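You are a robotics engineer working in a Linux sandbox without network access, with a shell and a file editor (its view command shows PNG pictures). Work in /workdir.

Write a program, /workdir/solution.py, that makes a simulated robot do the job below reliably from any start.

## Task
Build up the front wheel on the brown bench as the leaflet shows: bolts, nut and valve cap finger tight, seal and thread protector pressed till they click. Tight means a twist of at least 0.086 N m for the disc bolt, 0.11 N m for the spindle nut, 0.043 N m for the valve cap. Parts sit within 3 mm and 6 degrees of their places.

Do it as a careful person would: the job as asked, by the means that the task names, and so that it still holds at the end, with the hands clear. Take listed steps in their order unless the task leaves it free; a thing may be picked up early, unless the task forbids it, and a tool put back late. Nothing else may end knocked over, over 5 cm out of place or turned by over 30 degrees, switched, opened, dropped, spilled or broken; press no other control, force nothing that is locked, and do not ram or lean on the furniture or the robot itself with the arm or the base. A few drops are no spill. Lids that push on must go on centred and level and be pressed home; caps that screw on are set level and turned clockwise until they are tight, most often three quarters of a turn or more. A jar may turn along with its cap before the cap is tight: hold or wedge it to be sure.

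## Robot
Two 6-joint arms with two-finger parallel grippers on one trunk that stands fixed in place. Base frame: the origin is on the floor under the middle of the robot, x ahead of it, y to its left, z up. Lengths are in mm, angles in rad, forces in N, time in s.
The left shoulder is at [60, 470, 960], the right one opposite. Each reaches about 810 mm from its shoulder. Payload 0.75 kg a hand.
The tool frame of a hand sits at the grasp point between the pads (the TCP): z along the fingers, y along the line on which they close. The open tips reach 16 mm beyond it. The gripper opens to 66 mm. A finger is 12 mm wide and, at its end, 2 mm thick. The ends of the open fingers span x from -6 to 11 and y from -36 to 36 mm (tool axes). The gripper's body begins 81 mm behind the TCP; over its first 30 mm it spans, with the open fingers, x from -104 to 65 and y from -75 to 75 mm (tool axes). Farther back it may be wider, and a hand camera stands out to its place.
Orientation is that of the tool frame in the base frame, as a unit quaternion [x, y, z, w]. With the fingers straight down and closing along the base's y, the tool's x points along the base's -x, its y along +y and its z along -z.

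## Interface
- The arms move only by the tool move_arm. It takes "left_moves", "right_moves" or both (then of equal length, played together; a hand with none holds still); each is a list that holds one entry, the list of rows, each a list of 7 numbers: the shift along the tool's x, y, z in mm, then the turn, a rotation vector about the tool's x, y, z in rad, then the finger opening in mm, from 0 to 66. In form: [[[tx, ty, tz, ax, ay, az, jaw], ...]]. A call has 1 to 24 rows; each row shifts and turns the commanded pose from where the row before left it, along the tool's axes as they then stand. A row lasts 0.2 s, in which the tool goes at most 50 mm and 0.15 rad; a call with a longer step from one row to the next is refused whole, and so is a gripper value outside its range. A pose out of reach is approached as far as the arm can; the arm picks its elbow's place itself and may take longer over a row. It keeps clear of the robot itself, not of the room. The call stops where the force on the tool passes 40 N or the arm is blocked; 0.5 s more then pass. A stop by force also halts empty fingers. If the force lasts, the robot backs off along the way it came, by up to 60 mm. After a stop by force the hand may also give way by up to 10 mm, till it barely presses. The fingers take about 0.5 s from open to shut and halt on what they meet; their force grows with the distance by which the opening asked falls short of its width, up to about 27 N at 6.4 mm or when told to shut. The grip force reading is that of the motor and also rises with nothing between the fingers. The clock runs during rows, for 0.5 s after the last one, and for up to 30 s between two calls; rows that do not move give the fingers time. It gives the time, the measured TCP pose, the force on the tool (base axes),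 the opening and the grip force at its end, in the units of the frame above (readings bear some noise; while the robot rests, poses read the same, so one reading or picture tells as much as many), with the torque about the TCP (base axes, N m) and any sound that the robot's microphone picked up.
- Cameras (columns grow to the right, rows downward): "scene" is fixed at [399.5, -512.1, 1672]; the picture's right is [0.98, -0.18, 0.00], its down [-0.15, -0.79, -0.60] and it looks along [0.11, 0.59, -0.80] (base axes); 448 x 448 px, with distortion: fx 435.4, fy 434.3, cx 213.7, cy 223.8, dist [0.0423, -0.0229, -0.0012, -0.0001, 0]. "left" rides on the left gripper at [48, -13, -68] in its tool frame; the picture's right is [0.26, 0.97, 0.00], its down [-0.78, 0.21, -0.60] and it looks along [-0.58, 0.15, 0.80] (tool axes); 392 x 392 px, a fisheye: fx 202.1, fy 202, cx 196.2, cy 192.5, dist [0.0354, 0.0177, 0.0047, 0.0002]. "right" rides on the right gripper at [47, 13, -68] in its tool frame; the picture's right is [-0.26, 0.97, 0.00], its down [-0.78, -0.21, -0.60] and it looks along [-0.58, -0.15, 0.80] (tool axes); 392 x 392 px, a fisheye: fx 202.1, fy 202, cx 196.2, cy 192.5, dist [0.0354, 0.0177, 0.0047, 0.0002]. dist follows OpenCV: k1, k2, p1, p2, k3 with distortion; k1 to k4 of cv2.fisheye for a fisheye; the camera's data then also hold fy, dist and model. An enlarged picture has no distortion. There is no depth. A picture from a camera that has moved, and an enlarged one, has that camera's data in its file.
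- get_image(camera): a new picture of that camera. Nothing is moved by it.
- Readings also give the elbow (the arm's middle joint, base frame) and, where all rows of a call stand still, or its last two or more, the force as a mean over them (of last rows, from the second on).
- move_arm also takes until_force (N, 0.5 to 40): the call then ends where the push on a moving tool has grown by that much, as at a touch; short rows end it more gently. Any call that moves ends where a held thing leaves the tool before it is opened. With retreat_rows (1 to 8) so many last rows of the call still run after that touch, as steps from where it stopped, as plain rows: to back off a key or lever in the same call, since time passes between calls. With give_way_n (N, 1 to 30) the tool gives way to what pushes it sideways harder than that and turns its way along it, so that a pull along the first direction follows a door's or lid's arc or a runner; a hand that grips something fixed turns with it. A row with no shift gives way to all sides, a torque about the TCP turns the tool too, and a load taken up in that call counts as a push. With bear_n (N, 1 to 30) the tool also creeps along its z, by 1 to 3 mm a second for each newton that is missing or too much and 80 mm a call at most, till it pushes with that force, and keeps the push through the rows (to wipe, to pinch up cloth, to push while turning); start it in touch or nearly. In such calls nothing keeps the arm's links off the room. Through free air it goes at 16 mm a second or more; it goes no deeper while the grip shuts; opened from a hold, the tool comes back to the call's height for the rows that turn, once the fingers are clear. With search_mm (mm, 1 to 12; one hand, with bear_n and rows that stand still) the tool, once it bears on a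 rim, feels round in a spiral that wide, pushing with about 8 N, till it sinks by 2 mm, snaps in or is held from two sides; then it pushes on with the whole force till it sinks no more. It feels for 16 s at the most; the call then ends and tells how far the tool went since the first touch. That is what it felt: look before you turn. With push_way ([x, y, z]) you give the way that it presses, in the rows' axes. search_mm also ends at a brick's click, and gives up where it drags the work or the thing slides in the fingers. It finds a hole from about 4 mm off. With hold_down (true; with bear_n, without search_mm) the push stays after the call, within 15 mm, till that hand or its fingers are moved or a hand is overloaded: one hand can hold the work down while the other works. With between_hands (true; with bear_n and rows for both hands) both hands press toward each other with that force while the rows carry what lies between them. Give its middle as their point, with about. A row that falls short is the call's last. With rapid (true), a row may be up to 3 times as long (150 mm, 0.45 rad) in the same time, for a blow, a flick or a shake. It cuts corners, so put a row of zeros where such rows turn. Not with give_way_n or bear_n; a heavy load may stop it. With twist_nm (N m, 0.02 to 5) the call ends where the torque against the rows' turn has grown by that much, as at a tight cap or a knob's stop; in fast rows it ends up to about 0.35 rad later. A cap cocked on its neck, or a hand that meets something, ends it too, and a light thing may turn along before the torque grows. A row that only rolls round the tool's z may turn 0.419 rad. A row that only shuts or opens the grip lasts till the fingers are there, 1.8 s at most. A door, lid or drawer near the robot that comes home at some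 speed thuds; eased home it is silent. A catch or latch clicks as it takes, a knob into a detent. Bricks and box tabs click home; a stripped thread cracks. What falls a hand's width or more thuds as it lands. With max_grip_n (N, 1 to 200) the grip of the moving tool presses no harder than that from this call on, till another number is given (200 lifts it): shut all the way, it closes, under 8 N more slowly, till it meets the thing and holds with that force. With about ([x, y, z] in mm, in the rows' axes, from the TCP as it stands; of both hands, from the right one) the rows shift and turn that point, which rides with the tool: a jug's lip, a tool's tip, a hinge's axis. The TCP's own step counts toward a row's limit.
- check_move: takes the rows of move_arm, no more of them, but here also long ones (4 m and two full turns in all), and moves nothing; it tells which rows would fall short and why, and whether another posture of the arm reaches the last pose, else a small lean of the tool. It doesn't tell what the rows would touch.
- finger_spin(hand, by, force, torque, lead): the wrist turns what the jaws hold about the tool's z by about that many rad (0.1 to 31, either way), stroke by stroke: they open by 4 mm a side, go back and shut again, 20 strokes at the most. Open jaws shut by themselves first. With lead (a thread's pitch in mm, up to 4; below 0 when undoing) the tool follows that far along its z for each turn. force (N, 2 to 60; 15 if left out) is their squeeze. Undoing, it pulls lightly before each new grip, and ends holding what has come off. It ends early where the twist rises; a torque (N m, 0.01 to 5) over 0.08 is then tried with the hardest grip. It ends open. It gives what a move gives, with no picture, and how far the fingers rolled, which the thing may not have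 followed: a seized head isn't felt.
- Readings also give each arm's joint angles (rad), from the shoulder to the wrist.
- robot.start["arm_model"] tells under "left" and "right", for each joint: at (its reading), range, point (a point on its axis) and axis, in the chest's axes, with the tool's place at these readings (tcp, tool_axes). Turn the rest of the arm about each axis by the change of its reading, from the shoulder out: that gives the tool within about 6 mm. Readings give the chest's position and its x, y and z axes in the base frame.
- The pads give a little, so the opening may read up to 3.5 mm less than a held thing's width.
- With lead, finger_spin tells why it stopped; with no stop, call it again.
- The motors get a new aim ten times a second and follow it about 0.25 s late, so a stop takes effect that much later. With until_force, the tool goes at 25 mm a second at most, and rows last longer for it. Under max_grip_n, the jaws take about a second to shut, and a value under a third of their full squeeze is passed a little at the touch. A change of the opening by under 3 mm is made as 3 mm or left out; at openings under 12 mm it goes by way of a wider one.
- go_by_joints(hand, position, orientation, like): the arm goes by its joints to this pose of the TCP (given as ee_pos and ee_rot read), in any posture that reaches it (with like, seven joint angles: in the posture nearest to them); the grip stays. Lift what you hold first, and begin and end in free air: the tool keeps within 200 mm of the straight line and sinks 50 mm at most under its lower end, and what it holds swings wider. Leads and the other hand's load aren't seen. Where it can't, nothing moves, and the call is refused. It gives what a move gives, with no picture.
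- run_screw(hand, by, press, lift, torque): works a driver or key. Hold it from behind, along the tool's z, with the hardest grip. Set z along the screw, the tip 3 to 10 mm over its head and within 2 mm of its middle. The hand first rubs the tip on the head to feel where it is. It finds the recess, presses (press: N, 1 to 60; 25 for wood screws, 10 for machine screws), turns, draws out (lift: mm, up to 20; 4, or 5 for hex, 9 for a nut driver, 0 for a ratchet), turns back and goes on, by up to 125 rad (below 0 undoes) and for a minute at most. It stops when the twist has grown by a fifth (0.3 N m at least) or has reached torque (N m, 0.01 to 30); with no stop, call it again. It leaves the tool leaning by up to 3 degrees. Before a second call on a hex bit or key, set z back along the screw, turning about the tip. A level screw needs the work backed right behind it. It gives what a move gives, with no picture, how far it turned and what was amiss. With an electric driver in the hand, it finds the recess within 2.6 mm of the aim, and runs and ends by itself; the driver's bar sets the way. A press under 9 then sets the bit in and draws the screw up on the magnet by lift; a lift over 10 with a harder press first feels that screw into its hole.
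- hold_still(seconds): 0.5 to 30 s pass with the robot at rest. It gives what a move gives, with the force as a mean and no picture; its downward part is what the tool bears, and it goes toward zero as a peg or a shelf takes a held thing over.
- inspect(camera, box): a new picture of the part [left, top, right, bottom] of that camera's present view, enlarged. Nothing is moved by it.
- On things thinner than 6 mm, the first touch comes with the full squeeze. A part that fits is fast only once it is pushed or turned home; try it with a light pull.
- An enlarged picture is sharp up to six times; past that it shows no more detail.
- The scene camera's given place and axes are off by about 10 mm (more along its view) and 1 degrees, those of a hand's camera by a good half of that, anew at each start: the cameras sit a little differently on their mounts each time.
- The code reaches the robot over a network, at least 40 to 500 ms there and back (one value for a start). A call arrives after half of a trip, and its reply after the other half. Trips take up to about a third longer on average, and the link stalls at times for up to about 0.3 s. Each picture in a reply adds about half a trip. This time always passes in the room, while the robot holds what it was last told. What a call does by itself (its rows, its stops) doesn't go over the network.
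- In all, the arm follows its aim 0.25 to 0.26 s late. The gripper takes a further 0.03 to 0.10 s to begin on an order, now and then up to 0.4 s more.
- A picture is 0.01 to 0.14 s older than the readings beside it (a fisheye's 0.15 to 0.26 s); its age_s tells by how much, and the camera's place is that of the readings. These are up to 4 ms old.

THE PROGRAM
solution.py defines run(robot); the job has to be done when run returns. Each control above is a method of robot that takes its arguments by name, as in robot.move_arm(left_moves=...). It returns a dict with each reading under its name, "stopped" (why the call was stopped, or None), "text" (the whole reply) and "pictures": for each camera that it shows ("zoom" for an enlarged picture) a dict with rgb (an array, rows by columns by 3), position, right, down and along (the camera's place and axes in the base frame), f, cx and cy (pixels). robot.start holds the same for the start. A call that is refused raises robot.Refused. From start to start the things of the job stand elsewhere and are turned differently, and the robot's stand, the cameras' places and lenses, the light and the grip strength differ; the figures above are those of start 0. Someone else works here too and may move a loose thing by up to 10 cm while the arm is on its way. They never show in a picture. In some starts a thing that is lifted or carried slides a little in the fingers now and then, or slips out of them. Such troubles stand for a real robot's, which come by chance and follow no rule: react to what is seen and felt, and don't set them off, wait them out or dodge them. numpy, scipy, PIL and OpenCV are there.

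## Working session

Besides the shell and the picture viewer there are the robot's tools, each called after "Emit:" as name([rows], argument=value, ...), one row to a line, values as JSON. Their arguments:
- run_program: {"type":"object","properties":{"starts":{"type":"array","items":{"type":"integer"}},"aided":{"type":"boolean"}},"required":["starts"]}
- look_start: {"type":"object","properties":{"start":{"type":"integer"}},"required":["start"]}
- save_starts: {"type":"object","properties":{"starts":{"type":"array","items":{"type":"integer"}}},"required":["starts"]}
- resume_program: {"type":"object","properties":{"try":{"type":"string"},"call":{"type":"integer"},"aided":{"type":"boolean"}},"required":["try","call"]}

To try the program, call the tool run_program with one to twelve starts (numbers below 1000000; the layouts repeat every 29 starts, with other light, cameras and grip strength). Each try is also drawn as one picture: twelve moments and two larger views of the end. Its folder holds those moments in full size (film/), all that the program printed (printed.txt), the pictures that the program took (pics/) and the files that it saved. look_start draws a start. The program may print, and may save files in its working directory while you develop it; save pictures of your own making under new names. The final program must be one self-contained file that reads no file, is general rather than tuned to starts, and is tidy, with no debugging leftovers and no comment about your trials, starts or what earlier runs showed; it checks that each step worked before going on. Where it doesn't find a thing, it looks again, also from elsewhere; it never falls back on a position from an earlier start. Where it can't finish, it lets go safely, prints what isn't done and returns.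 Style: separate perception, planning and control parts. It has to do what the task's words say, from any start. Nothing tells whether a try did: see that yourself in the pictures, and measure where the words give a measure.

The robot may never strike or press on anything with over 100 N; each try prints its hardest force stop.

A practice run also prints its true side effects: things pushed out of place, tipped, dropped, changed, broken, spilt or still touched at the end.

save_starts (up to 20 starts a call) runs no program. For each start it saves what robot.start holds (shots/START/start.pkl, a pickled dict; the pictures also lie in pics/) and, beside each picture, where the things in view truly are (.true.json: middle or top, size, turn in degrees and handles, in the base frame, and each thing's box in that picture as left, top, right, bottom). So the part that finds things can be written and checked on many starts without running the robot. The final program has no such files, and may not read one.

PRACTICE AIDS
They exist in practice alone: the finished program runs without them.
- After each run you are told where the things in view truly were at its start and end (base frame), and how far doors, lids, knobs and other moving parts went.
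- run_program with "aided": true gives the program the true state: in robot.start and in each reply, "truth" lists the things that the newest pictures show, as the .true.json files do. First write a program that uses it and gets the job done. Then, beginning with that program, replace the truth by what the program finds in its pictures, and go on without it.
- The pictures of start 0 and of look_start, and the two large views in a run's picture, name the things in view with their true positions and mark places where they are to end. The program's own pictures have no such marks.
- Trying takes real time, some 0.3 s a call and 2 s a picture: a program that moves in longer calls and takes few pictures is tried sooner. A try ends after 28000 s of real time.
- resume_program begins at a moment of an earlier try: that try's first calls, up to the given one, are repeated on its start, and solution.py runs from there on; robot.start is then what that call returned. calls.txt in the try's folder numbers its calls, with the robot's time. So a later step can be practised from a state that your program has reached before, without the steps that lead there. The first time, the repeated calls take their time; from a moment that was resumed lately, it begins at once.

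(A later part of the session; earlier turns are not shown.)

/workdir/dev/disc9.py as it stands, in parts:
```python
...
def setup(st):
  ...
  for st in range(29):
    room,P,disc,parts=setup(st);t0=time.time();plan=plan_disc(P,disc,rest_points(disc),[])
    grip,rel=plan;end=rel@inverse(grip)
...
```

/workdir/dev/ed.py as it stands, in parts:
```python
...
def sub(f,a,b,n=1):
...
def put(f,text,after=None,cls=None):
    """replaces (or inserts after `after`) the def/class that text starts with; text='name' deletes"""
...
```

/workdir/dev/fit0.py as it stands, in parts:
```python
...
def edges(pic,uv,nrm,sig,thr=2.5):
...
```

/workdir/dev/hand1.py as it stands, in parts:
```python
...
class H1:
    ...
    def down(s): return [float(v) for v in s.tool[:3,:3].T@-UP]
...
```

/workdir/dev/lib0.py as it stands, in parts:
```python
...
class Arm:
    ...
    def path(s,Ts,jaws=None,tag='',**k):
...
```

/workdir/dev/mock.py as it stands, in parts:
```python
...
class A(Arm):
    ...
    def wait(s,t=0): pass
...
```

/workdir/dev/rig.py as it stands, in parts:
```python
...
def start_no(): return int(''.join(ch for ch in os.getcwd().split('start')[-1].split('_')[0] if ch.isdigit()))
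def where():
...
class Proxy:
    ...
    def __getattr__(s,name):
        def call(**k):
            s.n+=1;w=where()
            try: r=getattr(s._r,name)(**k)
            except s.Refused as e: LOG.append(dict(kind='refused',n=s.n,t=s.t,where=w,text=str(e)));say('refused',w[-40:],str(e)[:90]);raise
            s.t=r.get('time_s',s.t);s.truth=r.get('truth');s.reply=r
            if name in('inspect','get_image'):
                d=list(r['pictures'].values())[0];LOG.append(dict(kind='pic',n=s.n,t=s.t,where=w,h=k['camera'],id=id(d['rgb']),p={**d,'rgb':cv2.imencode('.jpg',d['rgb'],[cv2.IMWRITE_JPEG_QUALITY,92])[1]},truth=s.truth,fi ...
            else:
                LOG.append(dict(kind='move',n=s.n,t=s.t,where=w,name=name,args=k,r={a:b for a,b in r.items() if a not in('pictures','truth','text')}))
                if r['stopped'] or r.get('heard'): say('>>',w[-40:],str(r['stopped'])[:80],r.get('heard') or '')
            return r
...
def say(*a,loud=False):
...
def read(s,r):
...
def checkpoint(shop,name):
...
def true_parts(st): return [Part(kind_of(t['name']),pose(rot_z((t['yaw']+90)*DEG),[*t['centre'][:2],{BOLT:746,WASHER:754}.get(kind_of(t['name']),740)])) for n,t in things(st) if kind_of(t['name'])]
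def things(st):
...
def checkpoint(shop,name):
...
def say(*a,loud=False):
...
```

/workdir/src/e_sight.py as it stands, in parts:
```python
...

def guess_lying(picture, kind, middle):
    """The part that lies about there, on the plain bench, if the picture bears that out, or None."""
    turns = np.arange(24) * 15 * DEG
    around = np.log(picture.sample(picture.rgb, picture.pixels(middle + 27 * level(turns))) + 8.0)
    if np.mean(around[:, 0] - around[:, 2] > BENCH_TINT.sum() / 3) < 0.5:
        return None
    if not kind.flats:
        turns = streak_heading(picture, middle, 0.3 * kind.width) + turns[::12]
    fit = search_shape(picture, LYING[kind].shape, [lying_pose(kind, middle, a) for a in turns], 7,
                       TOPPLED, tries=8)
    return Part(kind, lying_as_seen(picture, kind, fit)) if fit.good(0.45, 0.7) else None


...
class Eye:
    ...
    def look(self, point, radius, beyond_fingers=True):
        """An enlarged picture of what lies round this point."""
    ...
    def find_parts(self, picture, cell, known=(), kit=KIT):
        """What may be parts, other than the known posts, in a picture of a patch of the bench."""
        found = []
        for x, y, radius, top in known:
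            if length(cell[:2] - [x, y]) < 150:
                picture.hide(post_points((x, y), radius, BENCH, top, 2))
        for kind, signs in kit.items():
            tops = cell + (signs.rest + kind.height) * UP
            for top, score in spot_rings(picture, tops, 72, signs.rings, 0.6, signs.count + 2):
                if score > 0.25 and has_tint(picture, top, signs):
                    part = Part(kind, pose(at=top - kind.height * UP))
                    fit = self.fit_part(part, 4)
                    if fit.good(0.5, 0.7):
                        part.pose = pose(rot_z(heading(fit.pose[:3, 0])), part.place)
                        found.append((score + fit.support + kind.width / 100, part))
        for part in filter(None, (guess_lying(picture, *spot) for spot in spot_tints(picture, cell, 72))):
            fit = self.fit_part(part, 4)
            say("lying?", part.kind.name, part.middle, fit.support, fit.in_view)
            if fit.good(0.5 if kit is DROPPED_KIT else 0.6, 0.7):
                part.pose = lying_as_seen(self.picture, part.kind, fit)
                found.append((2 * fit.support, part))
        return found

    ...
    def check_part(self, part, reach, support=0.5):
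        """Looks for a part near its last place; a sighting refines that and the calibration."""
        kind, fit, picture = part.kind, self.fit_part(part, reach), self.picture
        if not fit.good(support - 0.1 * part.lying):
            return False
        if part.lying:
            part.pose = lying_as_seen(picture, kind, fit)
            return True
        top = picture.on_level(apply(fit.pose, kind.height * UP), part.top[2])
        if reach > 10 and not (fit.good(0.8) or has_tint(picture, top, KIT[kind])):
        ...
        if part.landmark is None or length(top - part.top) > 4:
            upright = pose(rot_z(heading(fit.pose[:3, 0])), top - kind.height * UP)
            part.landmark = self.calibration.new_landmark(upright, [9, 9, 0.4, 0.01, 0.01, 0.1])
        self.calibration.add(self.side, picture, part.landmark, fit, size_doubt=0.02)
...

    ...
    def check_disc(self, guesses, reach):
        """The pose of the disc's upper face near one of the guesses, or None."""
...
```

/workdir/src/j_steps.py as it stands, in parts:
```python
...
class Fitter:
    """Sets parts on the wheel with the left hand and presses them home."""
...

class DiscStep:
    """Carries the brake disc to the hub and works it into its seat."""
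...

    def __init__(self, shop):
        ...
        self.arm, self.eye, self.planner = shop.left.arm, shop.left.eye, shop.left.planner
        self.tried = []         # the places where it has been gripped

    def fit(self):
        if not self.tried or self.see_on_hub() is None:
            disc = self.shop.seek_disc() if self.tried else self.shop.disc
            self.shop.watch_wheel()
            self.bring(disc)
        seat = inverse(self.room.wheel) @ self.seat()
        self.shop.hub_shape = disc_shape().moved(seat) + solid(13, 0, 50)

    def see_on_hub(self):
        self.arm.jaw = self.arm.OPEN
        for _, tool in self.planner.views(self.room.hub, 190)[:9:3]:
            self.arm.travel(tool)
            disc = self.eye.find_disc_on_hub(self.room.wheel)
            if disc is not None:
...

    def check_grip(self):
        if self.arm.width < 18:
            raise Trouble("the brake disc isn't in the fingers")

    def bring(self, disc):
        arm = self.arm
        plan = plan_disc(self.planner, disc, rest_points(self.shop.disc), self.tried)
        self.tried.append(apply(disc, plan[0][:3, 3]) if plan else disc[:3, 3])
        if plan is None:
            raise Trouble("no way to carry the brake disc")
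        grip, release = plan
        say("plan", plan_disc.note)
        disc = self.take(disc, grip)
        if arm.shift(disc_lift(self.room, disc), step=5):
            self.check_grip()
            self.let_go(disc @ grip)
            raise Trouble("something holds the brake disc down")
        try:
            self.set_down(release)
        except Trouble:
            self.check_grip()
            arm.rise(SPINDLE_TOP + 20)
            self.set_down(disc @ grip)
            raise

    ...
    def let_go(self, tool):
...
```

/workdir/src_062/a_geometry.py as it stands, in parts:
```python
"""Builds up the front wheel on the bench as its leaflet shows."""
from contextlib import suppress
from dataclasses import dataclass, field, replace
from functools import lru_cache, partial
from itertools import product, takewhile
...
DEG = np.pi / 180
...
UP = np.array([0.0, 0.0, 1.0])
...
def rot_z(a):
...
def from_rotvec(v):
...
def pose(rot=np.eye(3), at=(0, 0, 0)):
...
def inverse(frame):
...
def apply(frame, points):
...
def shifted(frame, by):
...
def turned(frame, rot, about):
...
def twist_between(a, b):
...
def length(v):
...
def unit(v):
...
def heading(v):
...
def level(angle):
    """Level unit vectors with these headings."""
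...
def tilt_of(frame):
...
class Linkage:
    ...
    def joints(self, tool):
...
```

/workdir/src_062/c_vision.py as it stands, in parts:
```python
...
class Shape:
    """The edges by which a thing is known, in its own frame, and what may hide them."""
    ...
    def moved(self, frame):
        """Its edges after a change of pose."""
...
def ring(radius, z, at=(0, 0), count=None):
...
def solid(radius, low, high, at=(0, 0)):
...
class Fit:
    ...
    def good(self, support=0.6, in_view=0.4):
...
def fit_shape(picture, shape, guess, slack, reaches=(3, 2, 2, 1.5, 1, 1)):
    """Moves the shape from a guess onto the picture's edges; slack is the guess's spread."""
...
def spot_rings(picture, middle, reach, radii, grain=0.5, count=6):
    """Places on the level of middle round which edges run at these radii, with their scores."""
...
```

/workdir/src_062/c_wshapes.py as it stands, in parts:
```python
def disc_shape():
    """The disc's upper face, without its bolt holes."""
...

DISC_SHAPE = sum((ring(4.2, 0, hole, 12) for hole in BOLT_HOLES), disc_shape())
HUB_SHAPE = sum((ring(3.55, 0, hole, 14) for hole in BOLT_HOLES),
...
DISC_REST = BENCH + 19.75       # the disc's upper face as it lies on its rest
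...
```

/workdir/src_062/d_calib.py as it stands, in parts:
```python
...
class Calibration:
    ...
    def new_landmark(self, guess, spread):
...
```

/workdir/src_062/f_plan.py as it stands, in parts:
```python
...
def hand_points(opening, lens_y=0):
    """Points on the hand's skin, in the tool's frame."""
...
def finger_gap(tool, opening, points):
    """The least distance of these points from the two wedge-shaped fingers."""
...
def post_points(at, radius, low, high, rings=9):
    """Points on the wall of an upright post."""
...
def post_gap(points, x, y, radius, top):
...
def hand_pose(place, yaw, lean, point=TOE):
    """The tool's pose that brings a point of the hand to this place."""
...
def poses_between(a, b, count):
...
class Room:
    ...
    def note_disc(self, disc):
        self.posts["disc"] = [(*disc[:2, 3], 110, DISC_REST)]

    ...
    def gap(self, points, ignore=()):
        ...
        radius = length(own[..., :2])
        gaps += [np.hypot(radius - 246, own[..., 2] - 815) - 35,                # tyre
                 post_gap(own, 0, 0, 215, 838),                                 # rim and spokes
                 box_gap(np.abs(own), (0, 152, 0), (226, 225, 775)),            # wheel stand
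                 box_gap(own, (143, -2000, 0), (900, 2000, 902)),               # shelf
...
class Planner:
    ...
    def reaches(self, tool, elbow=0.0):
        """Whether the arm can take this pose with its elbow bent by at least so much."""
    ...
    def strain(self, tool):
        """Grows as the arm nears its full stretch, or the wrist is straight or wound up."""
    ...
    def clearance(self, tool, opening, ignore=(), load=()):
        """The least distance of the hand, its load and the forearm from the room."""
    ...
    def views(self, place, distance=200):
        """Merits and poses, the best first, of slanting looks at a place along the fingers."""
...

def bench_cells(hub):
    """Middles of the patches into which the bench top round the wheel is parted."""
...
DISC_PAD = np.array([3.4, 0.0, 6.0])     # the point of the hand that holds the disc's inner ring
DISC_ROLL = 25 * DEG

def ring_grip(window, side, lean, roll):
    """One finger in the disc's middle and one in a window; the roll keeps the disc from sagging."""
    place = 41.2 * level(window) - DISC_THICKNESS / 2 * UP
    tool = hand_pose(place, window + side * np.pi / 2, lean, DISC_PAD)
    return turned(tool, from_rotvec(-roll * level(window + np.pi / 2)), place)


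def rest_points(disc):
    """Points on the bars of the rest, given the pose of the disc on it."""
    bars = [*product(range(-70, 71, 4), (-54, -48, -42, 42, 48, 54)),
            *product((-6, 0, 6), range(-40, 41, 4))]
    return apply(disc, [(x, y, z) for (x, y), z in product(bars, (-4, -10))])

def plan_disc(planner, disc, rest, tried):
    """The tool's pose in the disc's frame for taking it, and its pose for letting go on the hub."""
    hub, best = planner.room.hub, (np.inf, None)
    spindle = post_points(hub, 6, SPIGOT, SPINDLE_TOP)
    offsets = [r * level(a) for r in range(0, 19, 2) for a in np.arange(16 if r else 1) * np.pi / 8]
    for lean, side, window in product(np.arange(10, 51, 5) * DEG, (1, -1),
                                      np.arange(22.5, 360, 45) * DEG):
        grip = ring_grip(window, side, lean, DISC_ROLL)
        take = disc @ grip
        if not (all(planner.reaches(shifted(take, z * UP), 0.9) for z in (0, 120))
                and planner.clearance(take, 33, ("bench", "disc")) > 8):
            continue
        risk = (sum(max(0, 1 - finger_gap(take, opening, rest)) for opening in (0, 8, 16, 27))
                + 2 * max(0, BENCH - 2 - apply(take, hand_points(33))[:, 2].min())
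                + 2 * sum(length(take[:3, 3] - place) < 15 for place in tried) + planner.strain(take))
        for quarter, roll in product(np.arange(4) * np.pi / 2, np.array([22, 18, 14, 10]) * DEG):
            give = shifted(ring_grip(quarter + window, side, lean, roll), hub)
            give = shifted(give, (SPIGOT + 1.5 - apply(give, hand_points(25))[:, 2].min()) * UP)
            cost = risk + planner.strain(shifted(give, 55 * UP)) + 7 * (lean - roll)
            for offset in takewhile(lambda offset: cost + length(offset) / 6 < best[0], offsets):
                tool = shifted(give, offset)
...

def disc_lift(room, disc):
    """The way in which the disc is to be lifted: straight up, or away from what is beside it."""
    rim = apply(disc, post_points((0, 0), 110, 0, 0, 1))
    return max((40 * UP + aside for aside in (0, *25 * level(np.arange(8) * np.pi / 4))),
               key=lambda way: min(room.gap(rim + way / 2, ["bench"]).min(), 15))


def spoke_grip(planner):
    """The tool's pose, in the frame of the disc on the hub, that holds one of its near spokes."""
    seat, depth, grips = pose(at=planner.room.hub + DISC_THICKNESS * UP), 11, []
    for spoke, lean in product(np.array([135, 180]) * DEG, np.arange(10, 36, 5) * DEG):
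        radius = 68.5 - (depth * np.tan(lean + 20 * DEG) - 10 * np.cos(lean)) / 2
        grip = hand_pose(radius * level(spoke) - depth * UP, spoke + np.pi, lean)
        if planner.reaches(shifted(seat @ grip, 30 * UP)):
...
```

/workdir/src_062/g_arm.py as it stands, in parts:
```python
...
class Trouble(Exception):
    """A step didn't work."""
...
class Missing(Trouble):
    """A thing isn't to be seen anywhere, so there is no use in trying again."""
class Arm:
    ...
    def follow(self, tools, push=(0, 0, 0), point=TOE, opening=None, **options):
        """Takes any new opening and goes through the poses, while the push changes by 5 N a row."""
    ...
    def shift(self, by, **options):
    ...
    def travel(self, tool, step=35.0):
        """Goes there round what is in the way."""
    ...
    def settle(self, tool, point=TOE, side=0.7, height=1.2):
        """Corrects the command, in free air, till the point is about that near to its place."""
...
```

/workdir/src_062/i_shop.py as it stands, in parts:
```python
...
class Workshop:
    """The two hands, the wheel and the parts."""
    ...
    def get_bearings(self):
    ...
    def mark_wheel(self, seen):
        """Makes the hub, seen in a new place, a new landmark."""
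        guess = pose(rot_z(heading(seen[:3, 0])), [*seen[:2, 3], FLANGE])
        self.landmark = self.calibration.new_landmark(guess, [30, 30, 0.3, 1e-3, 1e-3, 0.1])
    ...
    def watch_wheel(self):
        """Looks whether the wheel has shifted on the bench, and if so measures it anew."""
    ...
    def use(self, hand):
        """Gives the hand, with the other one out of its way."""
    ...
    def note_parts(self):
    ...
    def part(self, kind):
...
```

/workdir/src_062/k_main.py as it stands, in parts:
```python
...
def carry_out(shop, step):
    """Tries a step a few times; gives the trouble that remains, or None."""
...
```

View /tmp/m.png

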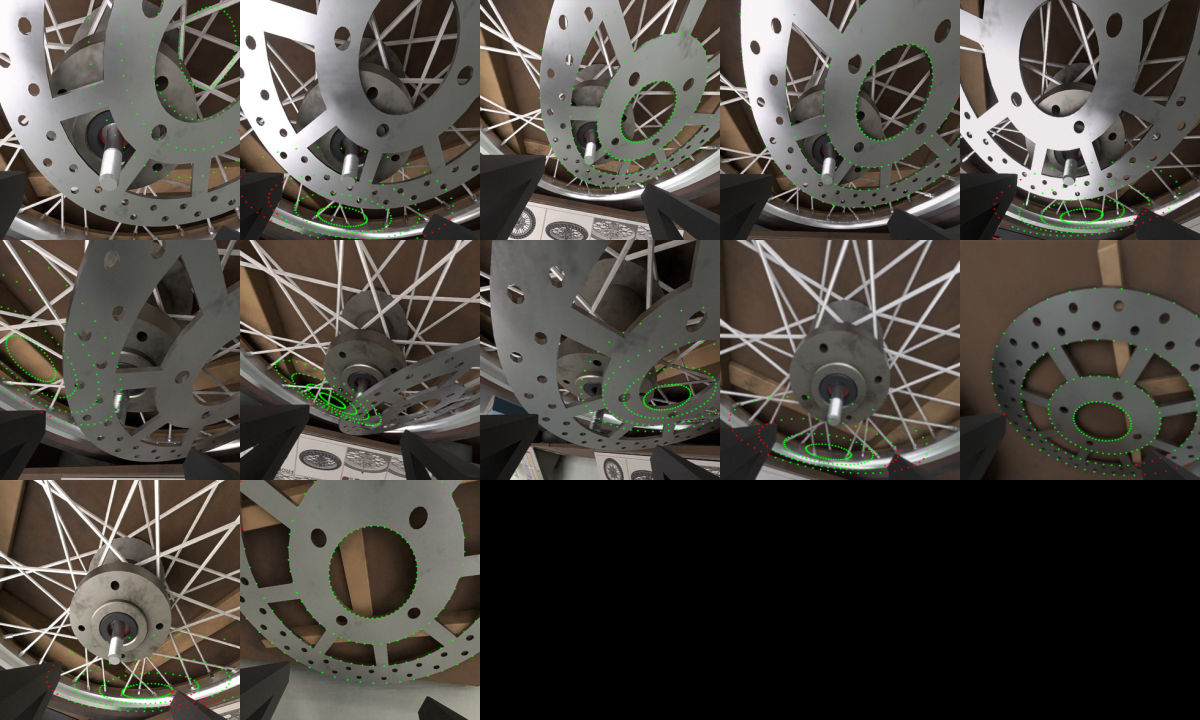

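```bash
cd /workdir/dev; python3 - <<'EOF'
from ed import *
G,W,E,F,I,J='a_geometry.py','c_wshapes.py','e_sight.py','f_plan.py','i_shop.py','j_steps.py'
sub(G,"from contextlib import suppress\n","from contextlib import suppress\nfrom copy import copy\n")
put(G,'''
def upright(frame, at):
    """The frame set level at this place, with its heading kept."""
    return pose(rot_z(heading(frame[:3, 0])), at)
''',after='tilt_of')
sub(E,"part.pose = pose(rot_z(heading(fit.pose[:3, 0])), part.place)","part.pose = upright(fit.pose, part.place)")
sub(E,"""            upright = pose(rot_z(heading(fit.pose[:3, 0])), top - kind.height * UP)
            part.landmark = self.calibration.new_landmark(upright, [9, 9, 0.4, 0.01, 0.01, 0.1])""","""            part.landmark = self.calibration.new_landmark(upright(fit.pose, top - kind.height * UP),
                                                          [9, 9, 0.4, 0.01, 0.01, 0.1])""")
sub(I,"guess = pose(rot_z(heading(seen[:3, 0])), [*seen[:2, 3], FLANGE])","guess = upright(seen, [*seen[:2, 3], FLANGE])")
sub(W,"DISC_SHAPE = ","DISC_RINGS = sum((ring(radius, 0, count=48) for radius in (28.65, 54.9, 82.5, 109.85)), Shape())\nDISC_SHAPE = ")
put(E,'''
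def guess_disc(picture, middle):
    """The best fit of the disc's round edges, at any tilt, about the line of sight to a place."""
    view, spots, eye = copy(picture), [], picture.camera[:3, 3]
    tilts = [n * 15 * DEG * level(a) for n in range(4)
             for a in np.linspace(0, 2 * np.pi, max(1, 6 * n), endpoint=False)]
    for tilt, depth in product(tilts, range(-90, 91, 15)):
        frame = pose(from_rotvec(tilt), middle + depth * unit(middle - eye))
        view.camera = inverse(frame) @ picture.camera
        for place, score in spot_rings(view, np.zeros(3), 110, (28.65, 54.9, 82.5), 2.5, 1):
            guess = frame @ pose(at=place)
            spots.append((score * (guess[:3, 2] @ unit(eye - guess[:3, 3]) > 0.4), guess))
    spots.sort(key=lambda spot: -spot[0])
    return max((fit_shape(picture, DISC_RINGS, guess, [10, 10, 10, 0.2, 0.2, 0.01],
                          (6, 5, 4, 3, 2, 2, 1.5, 1)) for _, guess in spots[:24]),
               key=lambda fit: fit.support * min(fit.in_view, 0.6))
''',after='guess_lying')
put(E,'''
    def find_fallen_disc(self, middle):
        """The pose of the disc if it has come to lie about there, at whatever tilt, or None."""
        fit = guess_disc(self.look(middle, 190), middle)
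        say("fallen?", fit.pose[:3, 3], tilt_of(fit.pose) / DEG, fit.support, fit.in_view)
        if not fit.good(0.5):
            return None
        return self.check_disc([fit.pose @ pose(rot_z(a * DEG)) for a in range(-45, 45, 3)], 4)
''',after='find_disc')
sub(F,"""[(*disc[:2, 3], 110, DISC_REST)]""","""[(*disc[:2, 3], 110, disc[2, 3] + 110 * np.sin(tilt_of(disc)))]""")
sub(F,"""        gaps += [np.hypot(radius - 246, own[..., 2] - 815) - 35,                # tyre
                 post_gap(own, 0, 0, 215, 838),                                 # rim and spokes
""","""        if "spokes" not in ignore:
            gaps.append(post_gap(own, 0, 0, 215, 838))
        gaps += [np.hypot(radius - 246, own[..., 2] - 815) - 35,                # tyre
""")
put(F,'''
def disc_cells(hub):
    """Places, on the wheel and beside it, round which a fallen disc is sought."""
    return [np.array([hub[0] + x, hub[1] + y, 855 if np.hypot(x, y) < 290 else 785])
            for x, y in product((-190, -60, 70), range(-190, 461, 130))]
''',after='bench_cells')
put(F,'''
def ring_grip(window, side, lean, roll):
    """One finger in the disc's middle and one in a window; the roll keeps the disc from sagging.

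    Fingers that lean far are set a little ahead and higher, to clear the spoke behind them.
    """
    place, yaw = 41.2 * level(window) - DISC_THICKNESS / 2 * UP, window + side * np.pi / 2
    tool = hand_pose(place, yaw, lean, DISC_PAD)
    return shifted(turned(tool, from_rotvec(-roll * level(window + np.pi / 2)), place),
                   max(0, lean - 35 * DEG) * (17 * level(yaw) + 8 * UP))
''')
put(F,'''
def disc_marks(hub, disc, goal):
    """The poses in which the disc's way bends: it goes up, level, low across the wheel and down."""
    start, end = (np.array([*at[:2], np.interp(length((at - hub)[:2]), [150, 400], [960, 925])])
                  for at in (disc[:3, 3], goal[:3, 3]))
    return [disc, pose(disc[:3, :3], start), upright(disc, start), upright(goal, end), goal]


def disc_route(hub, grip, start, goal, step):
    """The tool's poses that carry the disc, a step apart where they lead across."""
    marks = [disc @ grip for disc in disc_marks(hub, start @ inverse(grip), goal @ inverse(grip))]
    route = []
    for a, b in zip(marks, marks[1:]):
        span = max(length((b - a)[:3, 3] * [1, 1, 1.7]), 200 * length(twist_between(a, b)[3:]))
        route += poses_between(a, b, int(span / step) + 1)
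    return route


def disc_takes(planner, disc, rest, tried):
    """Gives the cost, window, side and lean of each grip that the arm can take on the disc."""
    hub = planner.room.hub
    snags = np.vstack([rest, post_points(hub, 6, SPIGOT, SPINDLE_TOP),
                       *(apply(pose(at=hub), ring(r, 0).edges[:, :3]) for r in (20, 30, 40, 50))])
    for window, side, lean in product(np.arange(22.5, 360, 45) * DEG, (1, -1),
                                      np.arange(10, 51, 5) * DEG):
        take = disc @ ring_grip(window, side, lean, DISC_ROLL)
        gap = planner.clearance(take, 33, ("bench", "disc", "hub", "spokes"))
        if planner.reaches(take, 0.7) and gap > -6:
            yield (sum(max(0, 1 - finger_gap(take, opening, snags)) for opening in (0, 8, 16, 27))
                   + 2 * max(0, BENCH - 2 - apply(take, hand_points(33))[:, 2].min())
                   + 2 * sum(length(take[:3, 3] - place) < 15 for place in tried)
                   + max(0, 8 - gap) + np.interp(lean / DEG, [10, 35, 50], [0, 2, 6])
                   + planner.strain(take), window, side, lean)


@lru_cache(maxsize=None)
def disc_release(window, side, lean, roll):
    """The tool's pose, from the hub, for letting the disc go, and how far off centre that is."""
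    spindle = post_points((0, 0), 6, SPIGOT - FLANGE, SPINDLE_TOP - FLANGE)
    tool = ring_grip(window, side, lean, roll)
    tool = shifted(tool, (SPIGOT + 1.5 - FLANGE - apply(tool, hand_points(25))[:, 2].min()) * UP)
    for off, angle in product(range(0, 19, 2), np.arange(16) * np.pi / 8):
        if finger_gap(shifted(tool, off * level(angle)), 31, spindle) > 2.5:
            return shifted(tool, off * level(angle)), off
    return tool, np.inf
''',after='rest_points')
put(F,'''
def plan_disc(planner, disc, rest, tried):
    """The tool's pose in the disc's frame for taking it, and its pose for letting go on the hub."""
    hub, best = planner.room.hub, (np.inf, None)
    for risk, window, side, lean in sorted(disc_takes(planner, disc, rest, tried)):
        grip = ring_grip(window, side, lean, DISC_ROLL)
        for quarter, roll in product(np.arange(4) * np.pi / 2, np.array([22, 18, 14, 10]) * DEG):
            give, off = disc_release(22.5 * DEG, side, lean, roll)
            give = pose(rot_z(quarter + window - 22.5 * DEG), hub) @ give
            over = shifted(give, 55 * UP)
            cost = risk + off / 6 - 7 * roll + planner.strain(over)
            if cost < best[0] and planner.reaches(over, 0.8):
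                route = disc_route(hub, grip, disc @ grip, over, 70)
                elbow = min(planner.linkage.joints(tool)[2] for tool in route)
                cost += np.interp(elbow, [0.6, 0.9, 1.15], [10, 2, 0])
                if cost < best[0] and all(planner.reaches(tool, 0.6) for tool in route):
                    best = cost, (grip, give)
                    plan_disc.note = (round(window / DEG), side, round(lean / DEG), round(roll / DEG), off, float(round(risk, 1)), float(round(elbow, 2)))  # say(
    return best[1]
''')
put(F,'''
def disc_lift(room, disc):
    """The way in which the disc is to be lifted: straight up, or away from what is beside it."""
    def merit(way):
        shifts = np.array([way / 2, *(way + z * UP for z in (0, 25, 50, 75))])
        gaps = room.gap(rim + shifts[:, None], ("bench", "hub", "spokes"))
        return gaps.min(1).clip(max=15).sum() - length(way) / 100

    rim = apply(disc, ring(110, 0, count=32).edges[:, :3])
    asides = [0] + [r * level(a) for r, a in product((25, 50), np.arange(8) * np.pi / 4)
                    if length((disc[:3, 3] - room.hub)[:2]) > 200]
    return max((40 * UP + aside for aside in asides), key=merit)
''')
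put(I,'''
    def seek_disc(self, near):
        """Looks for the disc, first round this place; gives its pose."""
        hand = self.use(self.left)
        cells = sorted(disc_cells(self.room.hub), key=lambda cell: length((cell - near)[:2]))
        for choice, cell in product((0, 3, 7), cells):
            for _, tool in hand.planner.views(cell, 280)[choice:choice + 1]:
                hand.arm.travel(tool)
                disc = hand.eye.find_fallen_disc(cell)
                if disc is not None:
                    self.room.note_disc(disc)
                    return disc
        raise Missing("the brake disc isn't to be seen")
''')
sub(J,"""        self.tried = []         # the places where it has been gripped
""","""        self.tried = []         # the places where it has been gripped
        self.place = None       # about where it is once it has been sought on its rest
""")
put(J,'''
    def fit(self):
        if self.place is None:
            self.shop.watch_wheel()
            self.bring(self.shop.disc)
        elif self.see_on_hub() is None:
            self.bring(self.shop.seek_disc(self.place))
        seat = inverse(self.room.wheel) @ self.seat()
        self.shop.hub_shape = disc_shape().moved(seat) + solid(13, 0, 50)
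''',cls='DiscStep')
put(J,'''
    def check_grip(self):
        self.place = self.arm.at()
        if self.arm.width < 18:
            raise Trouble("the brake disc isn't in the fingers")
''',cls='DiscStep')
put(J,'''
    def bring(self, disc):
        arm, self.place = self.arm, disc[:3, 3]
        plan = plan_disc(self.planner, disc, rest_points(self.shop.disc), self.tried)
        if plan is None:
            raise Trouble("no way to carry the brake disc")
        grip, release = plan
        say("plan", plan_disc.note)
        self.tried.append(apply(disc, grip[:3, 3]))
        disc = self.take(disc, grip)
        if arm.shift(disc_lift(self.room, disc), step=5):
            self.check_grip()
            self.let_go(disc @ grip)
            raise Trouble("something holds the brake disc down")
        try:
            self.set_down(grip, release)
        except Trouble:
            self.set_down(grip, disc @ grip)
            raise
''',cls='DiscStep')
put(J,'''
    def carry(self, grip, tool):
        """Under this load friction alone may pass for a force; after a stop it goes more slowly."""
        arm = self.arm
        arm.lag = 0.5 * arm.lag
        for step in (14, 9, 6, 4, 3):
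            self.check_grip()
            if not arm.follow(disc_route(self.room.hub, grip, arm.goal, tool, step)):
                return self.check_grip()
        raise Trouble("something is in the way of the brake disc")
''',after='take',cls='DiscStep')
put(J,'''
    def set_down(self, grip, tool):
        arm = self.arm
        self.carry(grip, shifted(tool, 55 * UP))
        say("over", arm.width, arm.at(DISC_PAD) - apply(arm.goal, DISC_PAD), self.eye.look(arm.at(), 100) and "")
        arm.settle(shifted(tool, 48 * UP), DISC_PAD, side=2.2, height=3)
        arm.settle(shifted(tool, 6 * UP), DISC_PAD, side=2, height=2)
        self.let_go(tool)
''',cls='DiscStep')
EOF
python3 disc9.py | cut -c1-110
```

```text
0 (705, 180) [-96. 421.] (158, -1, 50, 22, 6, 8.1, 0.91) yaw 61->-23 tilt 3 0.4
1 (555, 180) [-125.  446.] (158, 1, 20, 14, 6, 1.7, 1.19) yaw -90->-23 tilt 11 0.2
2 (605, 230) [-51. 453.] (158, -1, 30, 10, 2, 2.4, 1.15) yaw 80->-23 tilt 15 0.2
3 (655, 130) [-180.  450.] (158, -1, 40, 22, 8, 4.4, 0.84) yaw 92->-23 tilt 3 0.2
4 (655, 280) [-211.  422.] (158, -1, 35, 14, 4, 3.2, 1.2) yaw 61->-23 tilt 11 0.2
5 (605, 280) [-142.  429.] (158, -1, 20, 14, 6, 1.6, 1.15) yaw 81->-23 tilt 11 0.2
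6 (555, 230) [-203.  437.] (158, -1, 15, 10, 4, 1.2, 1.16) yaw 74->-23 tilt 15 0.2
7 (555, 230) [-138.  456.] (158, -1, 15, 10, 4, 1.1, 1.16) yaw 88->-23 tilt 15 0.2
8 (555, 230) [-182.  446.] (158, -1, 15, 10, 4, 1.2, 1.16) yaw 74->-23 tilt 15 0.2
9 (605, 330) [-119.  441.] (158, -1, 15, 18, 10, 1.0, 1.14) yaw 50->-23 tilt 7 0.2
10 (705, 180) [-75. 460.] (158, -1, 50, 22, 6, 8.1, 0.91) yaw 50->-23 tilt 3 0.1
11 (605, 180) [-84. 448.] (158, -1, 35, 14, 4, 2.9, 1.21) yaw 92->-23 tilt 11 0.2
12 (605, 180) [-99. 445.] (158, -1, 35, 14, 4, 3.0, 1.21) yaw 94->-23 tilt 11 0.2
13 (605, 130) [-116.  421.] (158, -1, 35, 22, 10, 3.0, 1.05) yaw 63->-23 tilt 3 0.2
14 (605, 230) [-63. 441.] (158, -1, 25, 22, 12, 2.0, 1.14) yaw 72->-23 tilt 3 0.2
15 (655, 230) [-100.  415.] (158, -1, 35, 22, 10, 2.9, 1.1) yaw 64->-23 tilt 3 0.2
16 (655, 180) [-126.  438.] (158, -1, 40, 22, 8, 4.4, 1.07) yaw 70->-23 tilt 3 0.2
17 (705, 230) [-184.  449.] (158, -1, 45, 22, 6, 5.9, 0.98) yaw 63->-23 tilt 3 0.2
18 (605, 180) [-126.  450.] (158, -1, 35, 14, 4, 3.1, 1.21) yaw 53->-23 tilt 11 0.2
19 (605, 280) [-139.  432.] (158, -1, 20, 14, 6, 1.5, 1.15) yaw 62->-23 tilt 11 0.2
20 (605, 230) [-130.  426.] (158, -1, 25, 22, 12, 2.1, 1.14) yaw 61->-23 tilt 3 0.2
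21 (555, 280) [-76. 438.] (158, -1, 10, 10, 4, 0.6, 1.2) yaw 86->-23 tilt 15 0.2
22 (555, 230) [-116.  446.] (158, -1, 15, 10, 4, 1.1, 1.16) yaw 94->-23 tilt 15 0.2
23 (555, 230) [-156.  438.] (158, -1, 15, 10, 4, 1.2, 1.16) yaw 53->-23 tilt 15 0.2
24 (655, 230) [-137.  425.] (158, -1, 35, 22, 10, 3.0, 1.1) yaw 64->-23 tilt 3 0.2
25 (555, 230) [-162.  440.] (158, -1, 15, 10, 4, 1.2, 1.16) yaw 76->-23 tilt 15 0.2
26 (555, 230) [-183.  447.] (158, -1, 15, 10, 4, 1.2, 1.16) yaw 81->-23 tilt 15 0.2
27 (705, 230) [-142.  457.] (158, -1, 45, 22, 6, 5.8, 0.98) yaw 58->-23 tilt 3 0.2
28 (655, 230) [-96. 458.] (158, -1, 35, 22, 10, 2.9, 1.1) yaw 56->-23 tilt 3 0.1
```

```bash
cd /workdir/dev; python3 - <<'EOF'
from ed import *
F='f_plan.py'
sub(F,"upright(disc, start), upright(goal, end), goal]","upright(disc, start), pose(goal[:3, :3], end), goal]")
sub(F,"np.interp(lean / DEG, [10, 35, 50], [0, 2, 6])","np.interp(lean / DEG, [10, 35, 45], [0, 2, 8])")
sub(F,"""                                      np.arange(10, 51, 5) * DEG):
        take = disc""","""                                      np.arange(10, 46, 5) * DEG):
        take = disc""")
put(F,'''
def plan_disc(planner, disc, rest, tried):
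    """The tool's pose in the disc's frame for taking it, and its pose for letting go on the hub.

    There the hand may lean more and roll less, which tilts the disc.
    """
    hub, best = planner.room.hub, (np.inf, None)
    tilts = list(product(np.array([0, 5, 10, 15]) * DEG, np.array([3, 7, 11, 15]) * DEG))
    for risk, window, side, lean in sorted(disc_takes(planner, disc, rest, tried)):
        grip = ring_grip(window, side, lean, DISC_ROLL)
        for quarter, (more, less) in product(np.arange(4) * np.pi / 2, tilts):
            give, off = disc_release(side, lean + more, DISC_ROLL - less)
            give = pose(rot_z(quarter + window), hub) @ give
            over = shifted(give, 55 * UP)
            cost = risk + off / 6 + 10 * more + 7 * less + planner.strain(over)
            if cost < best[0] and planner.reaches(over, 0.8):
                route = disc_route(hub, grip, disc @ grip, over, 70)
                elbow = min(planner.linkage.joints(tool)[2] for tool in route)
                cost += np.interp(elbow, [0.6, 0.9, 1.15], [10, 2, 0])
                if cost < best[0] and all(planner.reaches(tool, 0.6) for tool in route):
                    best = cost, (grip, give)
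                    plan_disc.note = (round(window / DEG), side, round(lean / DEG), round(more / DEG), round(less / DEG), off, float(round(risk, 1)), float(round(elbow, 2)))  # say(
    return best[1]
''')
sub(F,"def disc_release(window, side, lean, roll):","def disc_release(side, lean, roll):")
sub(F,"""    tool = ring_grip(window, side, lean, roll)
    tool = shifted(tool, (SPIGOT""","""    tool = ring_grip(0, side, lean, roll)
    tool = shifted(tool, (SPIGOT""")
EOF
python3 disc9.py | cut -c1-110 | awk 'NR<6||NR==11||NR==14||NR==17||NR==18||NR==28'
cat > disc10.py <<'EOF'
from disc9 import *
rng=np.random.default_rng(0)
for st in (0,1,2,3,4,9,10,13,16,17,21,24):
    room,P,disc,parts=setup(st);out=[];u=unit((disc[:3,3]-room.hub)*[1,1,0]);ax=np.cross(UP,u)
    for r,z,t in((400,755,7),(350,795,30),(300,845,35),(230,855,-5),(160,850,0),(110,865,12),(75,874,27),(62,863,17)):
        D=pose(from_rotvec(t*DEG*ax)@rot_z(rng.uniform(0,7)),room.hub*[1,1,0]+r*u+z*UP);room.note_disc(D)
        plan=plan_disc(P,D,rest_points(disc),[]);n=plan_disc.note;room.posts.pop('disc')
        out.append(f'{r}:'+(f'{n[1]*n[2]}+{n[3]} r{n[6]:.0f} e{n[7]} a{length(disc_lift(room,D)[:2]):.0f}' if plan else 'NONE'))
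    print(st,'a%d'%length(disc_lift(room,disc)[:2]),' | '.join(out))
EOF
python3 disc10.py
```

```text
0 (705, 180) [-96. 421.] (158, -1, 35, 15, 3, 6, 2.9, 0.91) yaw 61->-23 tilt 14 0.6
1 (555, 180) [-125.  446.] (158, 1, 20, 0, 11, 6, 1.7, 1.15) yaw -90->-23 tilt 11 0.4
2 (605, 230) [-51. 453.] (158, -1, 30, 0, 15, 2, 2.4, 1.15) yaw 80->-23 tilt 15 0.4
3 (655, 130) [-180.  450.] (158, -1, 35, 10, 3, 6, 3.0, 0.98) yaw 92->-23 tilt 10 0.4
4 (655, 280) [-211.  422.] (158, -1, 35, 0, 11, 4, 3.2, 1.18) yaw 61->-23 tilt 11 0.5
10 (705, 180) [-75. 460.] (158, -1, 35, 15, 3, 6, 2.8, 0.91) yaw 50->-23 tilt 14 0.3
13 (605, 130) [-116.  421.] (158, -1, 35, 5, 3, 8, 3.0, 1.18) yaw 63->-23 tilt 5 0.5
16 (655, 180) [-126.  438.] (158, -1, 35, 10, 3, 6, 3.0, 1.17) yaw 70->-23 tilt 10 0.4
17 (705, 230) [-184.  449.] (158, -1, 35, 10, 3, 6, 3.0, 0.98) yaw 63->-23 tilt 10 0.4
27 (705, 230) [-142.  457.] (158, -1, 35, 10, 3, 6, 2.9, 0.98) yaw 58->-23 tilt 10 0.4
0 a0 400:35+15 r23 e0.95 a25 | 350:35+15 r3 e0.95 a0 | 300:-35+15 r4 e0.91 a0 | 230:35+15 r13 e0.95 a0 | 160:35+15 r3 e0.95 a0 | 110:35+15 r3 e0.95 a0 | 75:-35+15 r4 e0.85 a0 | 62:-45+5 r9 e0.91 a0
1 a25 400:20+0 r2 e1.15 a25 | 350:-20+0 r1 e1.15 a0 | 300:-20+0 r1 e1.15 a0 | 230:15+5 r1 e1.1 a0 | 160:20+0 r1 e1.15 a0 | 110:-20+0 r1 e1.15 a0 | 75:-20+0 r1 e1.15 a0 | 62:-10+10 r0 e1.15 a0
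2 a50 400:10+15 r0 e1.14 a25 | 350:-25+0 r2 e1.14 a0 | 300:-25+0 r2 e1.14 a0 | 230:15+10 r1 e1.03 a0 | 160:25+0 r2 e1.14 a0 | 110:-30+0 r2 e1.22 a0 | 75:25+0 r2 e1.14 a0 | 62:-20+5 r1 e1.14 a0
3 a25 400:35+15 r5 e0.87 a25 | 350:35+10 r3 e1.02 a0 | 300:35+10 r3 e1.02 a0 | 230:25+15 r7 e0.92 a0 | 160:35+10 r3 e1.02 a0 | 110:35+10 r3 e1.02 a0 | 75:35+10 r3 e1.02 a0 | 62:-25+15 r2 e0.85 a0
4 a0 400:20+10 r2 e1.07 a25 | 350:-35+0 r3 e1.18 a0 | 300:-35+0 r3 e1.18 a0 | 230:15+15 r4 e1.07 a0 | 160:35+0 r3 e1.19 a0 | 110:35+0 r3 e1.19 a0 | 75:35+0 r3 e1.19 a0 | 62:-35+0 r4 e1.18 a0
9 a25 400:15+0 r1 e1.11 a25 | 350:-20+0 r1 e1.22 a0 | 300:-20+0 r1 e1.22 a0 | 230:15+0 r1 e1.11 a0 | 160:15+0 r1 e1.11 a0 | 110:-15+0 r1 e1.11 a0 | 75:-15+0 r1 e1.11 a0 | 62:-20+0 r1 e1.18 a0
10 a50 400:35+15 r4 e0.95 a25 | 350:-35+15 r2 e0.91 a0 | 300:-35+15 r2 e0.91 a0 | 230:35+15 r12 e0.95 a0 | 160:35+15 r3 e0.95 a0 | 110:35+15 r3 e0.95 a0 | 75:35+10 r4 e0.68 a0 | 62:-35+10 r4 e0.74 a0
13 a0 400:30+10 r9 e1.04 a25 | 350:35+0 r3 e1.15 a0 | 300:-35+5 r3 e1.18 a0 | 230:20+15 r6 e1.15 a0 | 160:35+0 r3 e1.15 a0 | 110:35+0 r3 e1.15 a0 | 75:-35+0 r3 e1.06 a0 | 62:35+0 r3 e1.08 a0
16 a0 400:35+5 r4 e1.1 a25 | 350:-35+10 r3 e1.17 a0 | 300:-35+10 r2 e1.17 a0 | 230:35+10 r6 e0.91 a0 | 160:35+5 r3 e1.1 a0 | 110:-35+5 r3 e1.05 a0 | 75:35+5 r3 e1.09 a0 | 62:-35+5 r3 e1.07 a0
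17 a25 400:35+15 r6 e1.1 a25 | 350:-35+10 r3 e0.98 a0 | 300:-35+10 r5 e0.98 a0 | 230:35+15 r9 e1.1 a0 | 160:35+15 r3 e1.1 a0 | 110:-35+10 r3 e0.97 a0 | 75:35+15 r3 e1.1 a0 | 62:-35+10 r4 e0.98 a0
21 a0 400:10+0 r1 e1.19 a25 | 350:-10+0 r0 e1.19 a0 | 300:-10+0 r0 e1.19 a0 | 230:10+0 r1 e1.19 a0 | 160:-10+0 r0 e1.19 a0 | 110:-10+0 r0 e1.19 a0 | 75:-10+0 r0 e1.19 a0 | 62:-10+0 r0 e1.19 a0
24 a0 400:20+15 r2 e1.14 a25 | 350:-35+0 r3 e1.1 a0 | 300:-35+0 r2 e1.1 a0 | 230:20+15 r5 e1.14 a0 | 160:35+0 r3 e1.14 a0 | 110:35+0 r3 e1.14 a0 | 75:-35+0 r3 e1.1 a0 | 62:-35+0 r3 e1.1 a0
```

```bash
cd /workdir/dev; python3 - <<'EOF'
from ed import *
sub('f_plan.py',"gaps.min(1).clip(max=15).sum()","gaps.min(1).clip(max=[5, 15, 15, 15, 15]).sum()")
s=open('rig.py').read()
s=s.replace("            s.n+=1;w=where()\n","            s.n+=1;w=where()\n            if s.t>float(open('/workdir/dev/tmax').read()): raise RuntimeError('time cap')\n")
open('rig.py','w').write(s)
EOF
echo 950 > tmax
cat > exp_drop.py <<'EOF'
import sys; sys.path.insert(0,'/workdir/dev')
from rig import *
DROPS={0:[330,120],10:[230,60],3:[390,170],17:[280,90],2:[360,140],13:[300,70],16:[250,110],4:[420,200],1:[320],8:[270],21:[190],9:[40]}
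@guarded
def run(robot):
    shop=Workshop(robot);shop.get_bearings();st=start_no()%29;drops=list(DROPS[st]);n=len(drops)
    shop.parts=true_parts(st);t=[t for n_,t in things(st) if t['name'].endswith('brake disc')][0]
    shop.disc=shop.seek_disc(np.array(t['centre']));shop.note_parts();checkpoint(shop,1)
    step=DiscStep(shop);carry=step.carry;arm=step.arm
    def dropping(grip,tool):
        if not drops or length((tool[:3,3]-shop.room.hub)[:2])>70: return carry(grip,tool)
        r=drops.pop(0);R=disc_route(shop.room.hub,grip,arm.goal,tool,14)
        k=next((i for i,T in enumerate(R) if (T@inverse(grip))[2,3]>922 and length(((T@inverse(grip))[:3,3]-shop.room.hub)[:2])<r),len(R)-3)
        step.check_grip();s=arm.follow(R[:k]);w=arm.width;arm.jaw=36;arm.follow(R[k:k+2]);arm.wait(1);arm.grip(0);say('DROP',r,w,s and s[:30],loud=True);step.check_grip()
    step.carry=dropping
    t=carry_out(shop,step.fit);print('disc',t or 'ok',round(robot.t))
    if t is None and n==1:
        t=carry_out(shop,Fitter(shop).fit_nut);print('nut',t or 'ok')
EOF
cp exp_drop.py ../solution.py; python3 build.py /tmp/sol.py; cat mock.py | head -30
```

```text
undefined set()
long [814, 1005, 1064, 2208, 2332, 2421] lines 2900
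# whole program against a perfect arm and eye
from rig import *
import types
out=[]
def _say(*a,loud=False):
    if a[0] in('TROUBLE','relay'): out.append('['+' '.join(str(round(x,1) if isinstance(x,float) else x) for x in a)+']')
core.say=_say
class A(Arm):
    def __init__(s,side,cal,pl):
        s.side,s.calibration,s.planner,s.linkage=side,cal,pl,pl.linkage;s.jaw,s.load,s.weight,s.sounds,s.lag,s.width=66,(),0.,[],np.zeros(6),66
        s.joints=s.linkage.joints(hand_pose(s.linkage.shoulder+[290,0,40],0,.17));s.force=s.torque=np.zeros(3);s.rest()
    def aim_for(s,q,point=None): return s.linkage.tool(q)
    def send(s,aims,**o):
        s.aim=aims[-1];s.joints=s.linkage.joints(s.aim);s.sounds.append('snap')
        p=s.hand.part;s.width=max(s.jaw,(p.kind.width if not p.kind.squeeze else 31) if p else 25 if s.jaw==0 else 0)
    def travel(s,tool,step=35.):
        path=s.planner.route(s.goal,tool,max(s.jaw,s.width),s.load,step)
        g=min(s.planner.clearance(t,s.width,('bench','hub','valve',*[k for k in s.planner.room.posts if not isinstance(k,str)],'disc')) for t in path)
        if g<5: out.append(f'<gap {g:.0f}>')
        s.follow(path)
    def command(s,aim): s.aim=aim;s.joints=s.linkage.joints(aim);return True
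    def wait(s,t=0): pass
class E:
    def look(s,*a): pass
    def check_part(s,part,*a,**k): return True
    def find_parts(s,*a): return []
    def check_held(s,k,hold): return hold
    def check_height(s,part,low,high): part.pose=pose(at=[*part.place[:2],SEATS[part.kind]]);return True
    def check_disc(s,g,r): return g[0]
    def find_disc_on_hub(s,w): return w@pose(at=3.5*UP)
```

```bash
cd /workdir/dev; timeout 500 python3 mock.py 0 8 16 2>&1 | tail -12 | cut -c1-250
```

```text
0  tub:R20>L45 bea:R20>L50 sea:R20>L45 dis: 1:R20>R20>L55 2:R20>L55 3:R20>L50 4:R20>L50 col:L45 was:L40 nut:L40 cap:L20 pro:L45 39
8  tub:R-0>L15 bea:R10>L5 sea:R-0>L10 dis: 1:R-0>L10 2:R10>R10>L5 3:R10>L5 4:R10>L5 col:L10 was:L10 nut:L5 cap:L-0>L5 pro:L5 53
16  tub:R10>L35 bea:R20>L30 sea:L35 dis: 1:R10>R10>L45 2:R10>L35 3:R10>L35 4:[relay disc bolt right 2.5]R-123_R63>L35 col:L35 was:L30 nut:R30>L30 cap:R10>L10 pro:L35 43
```

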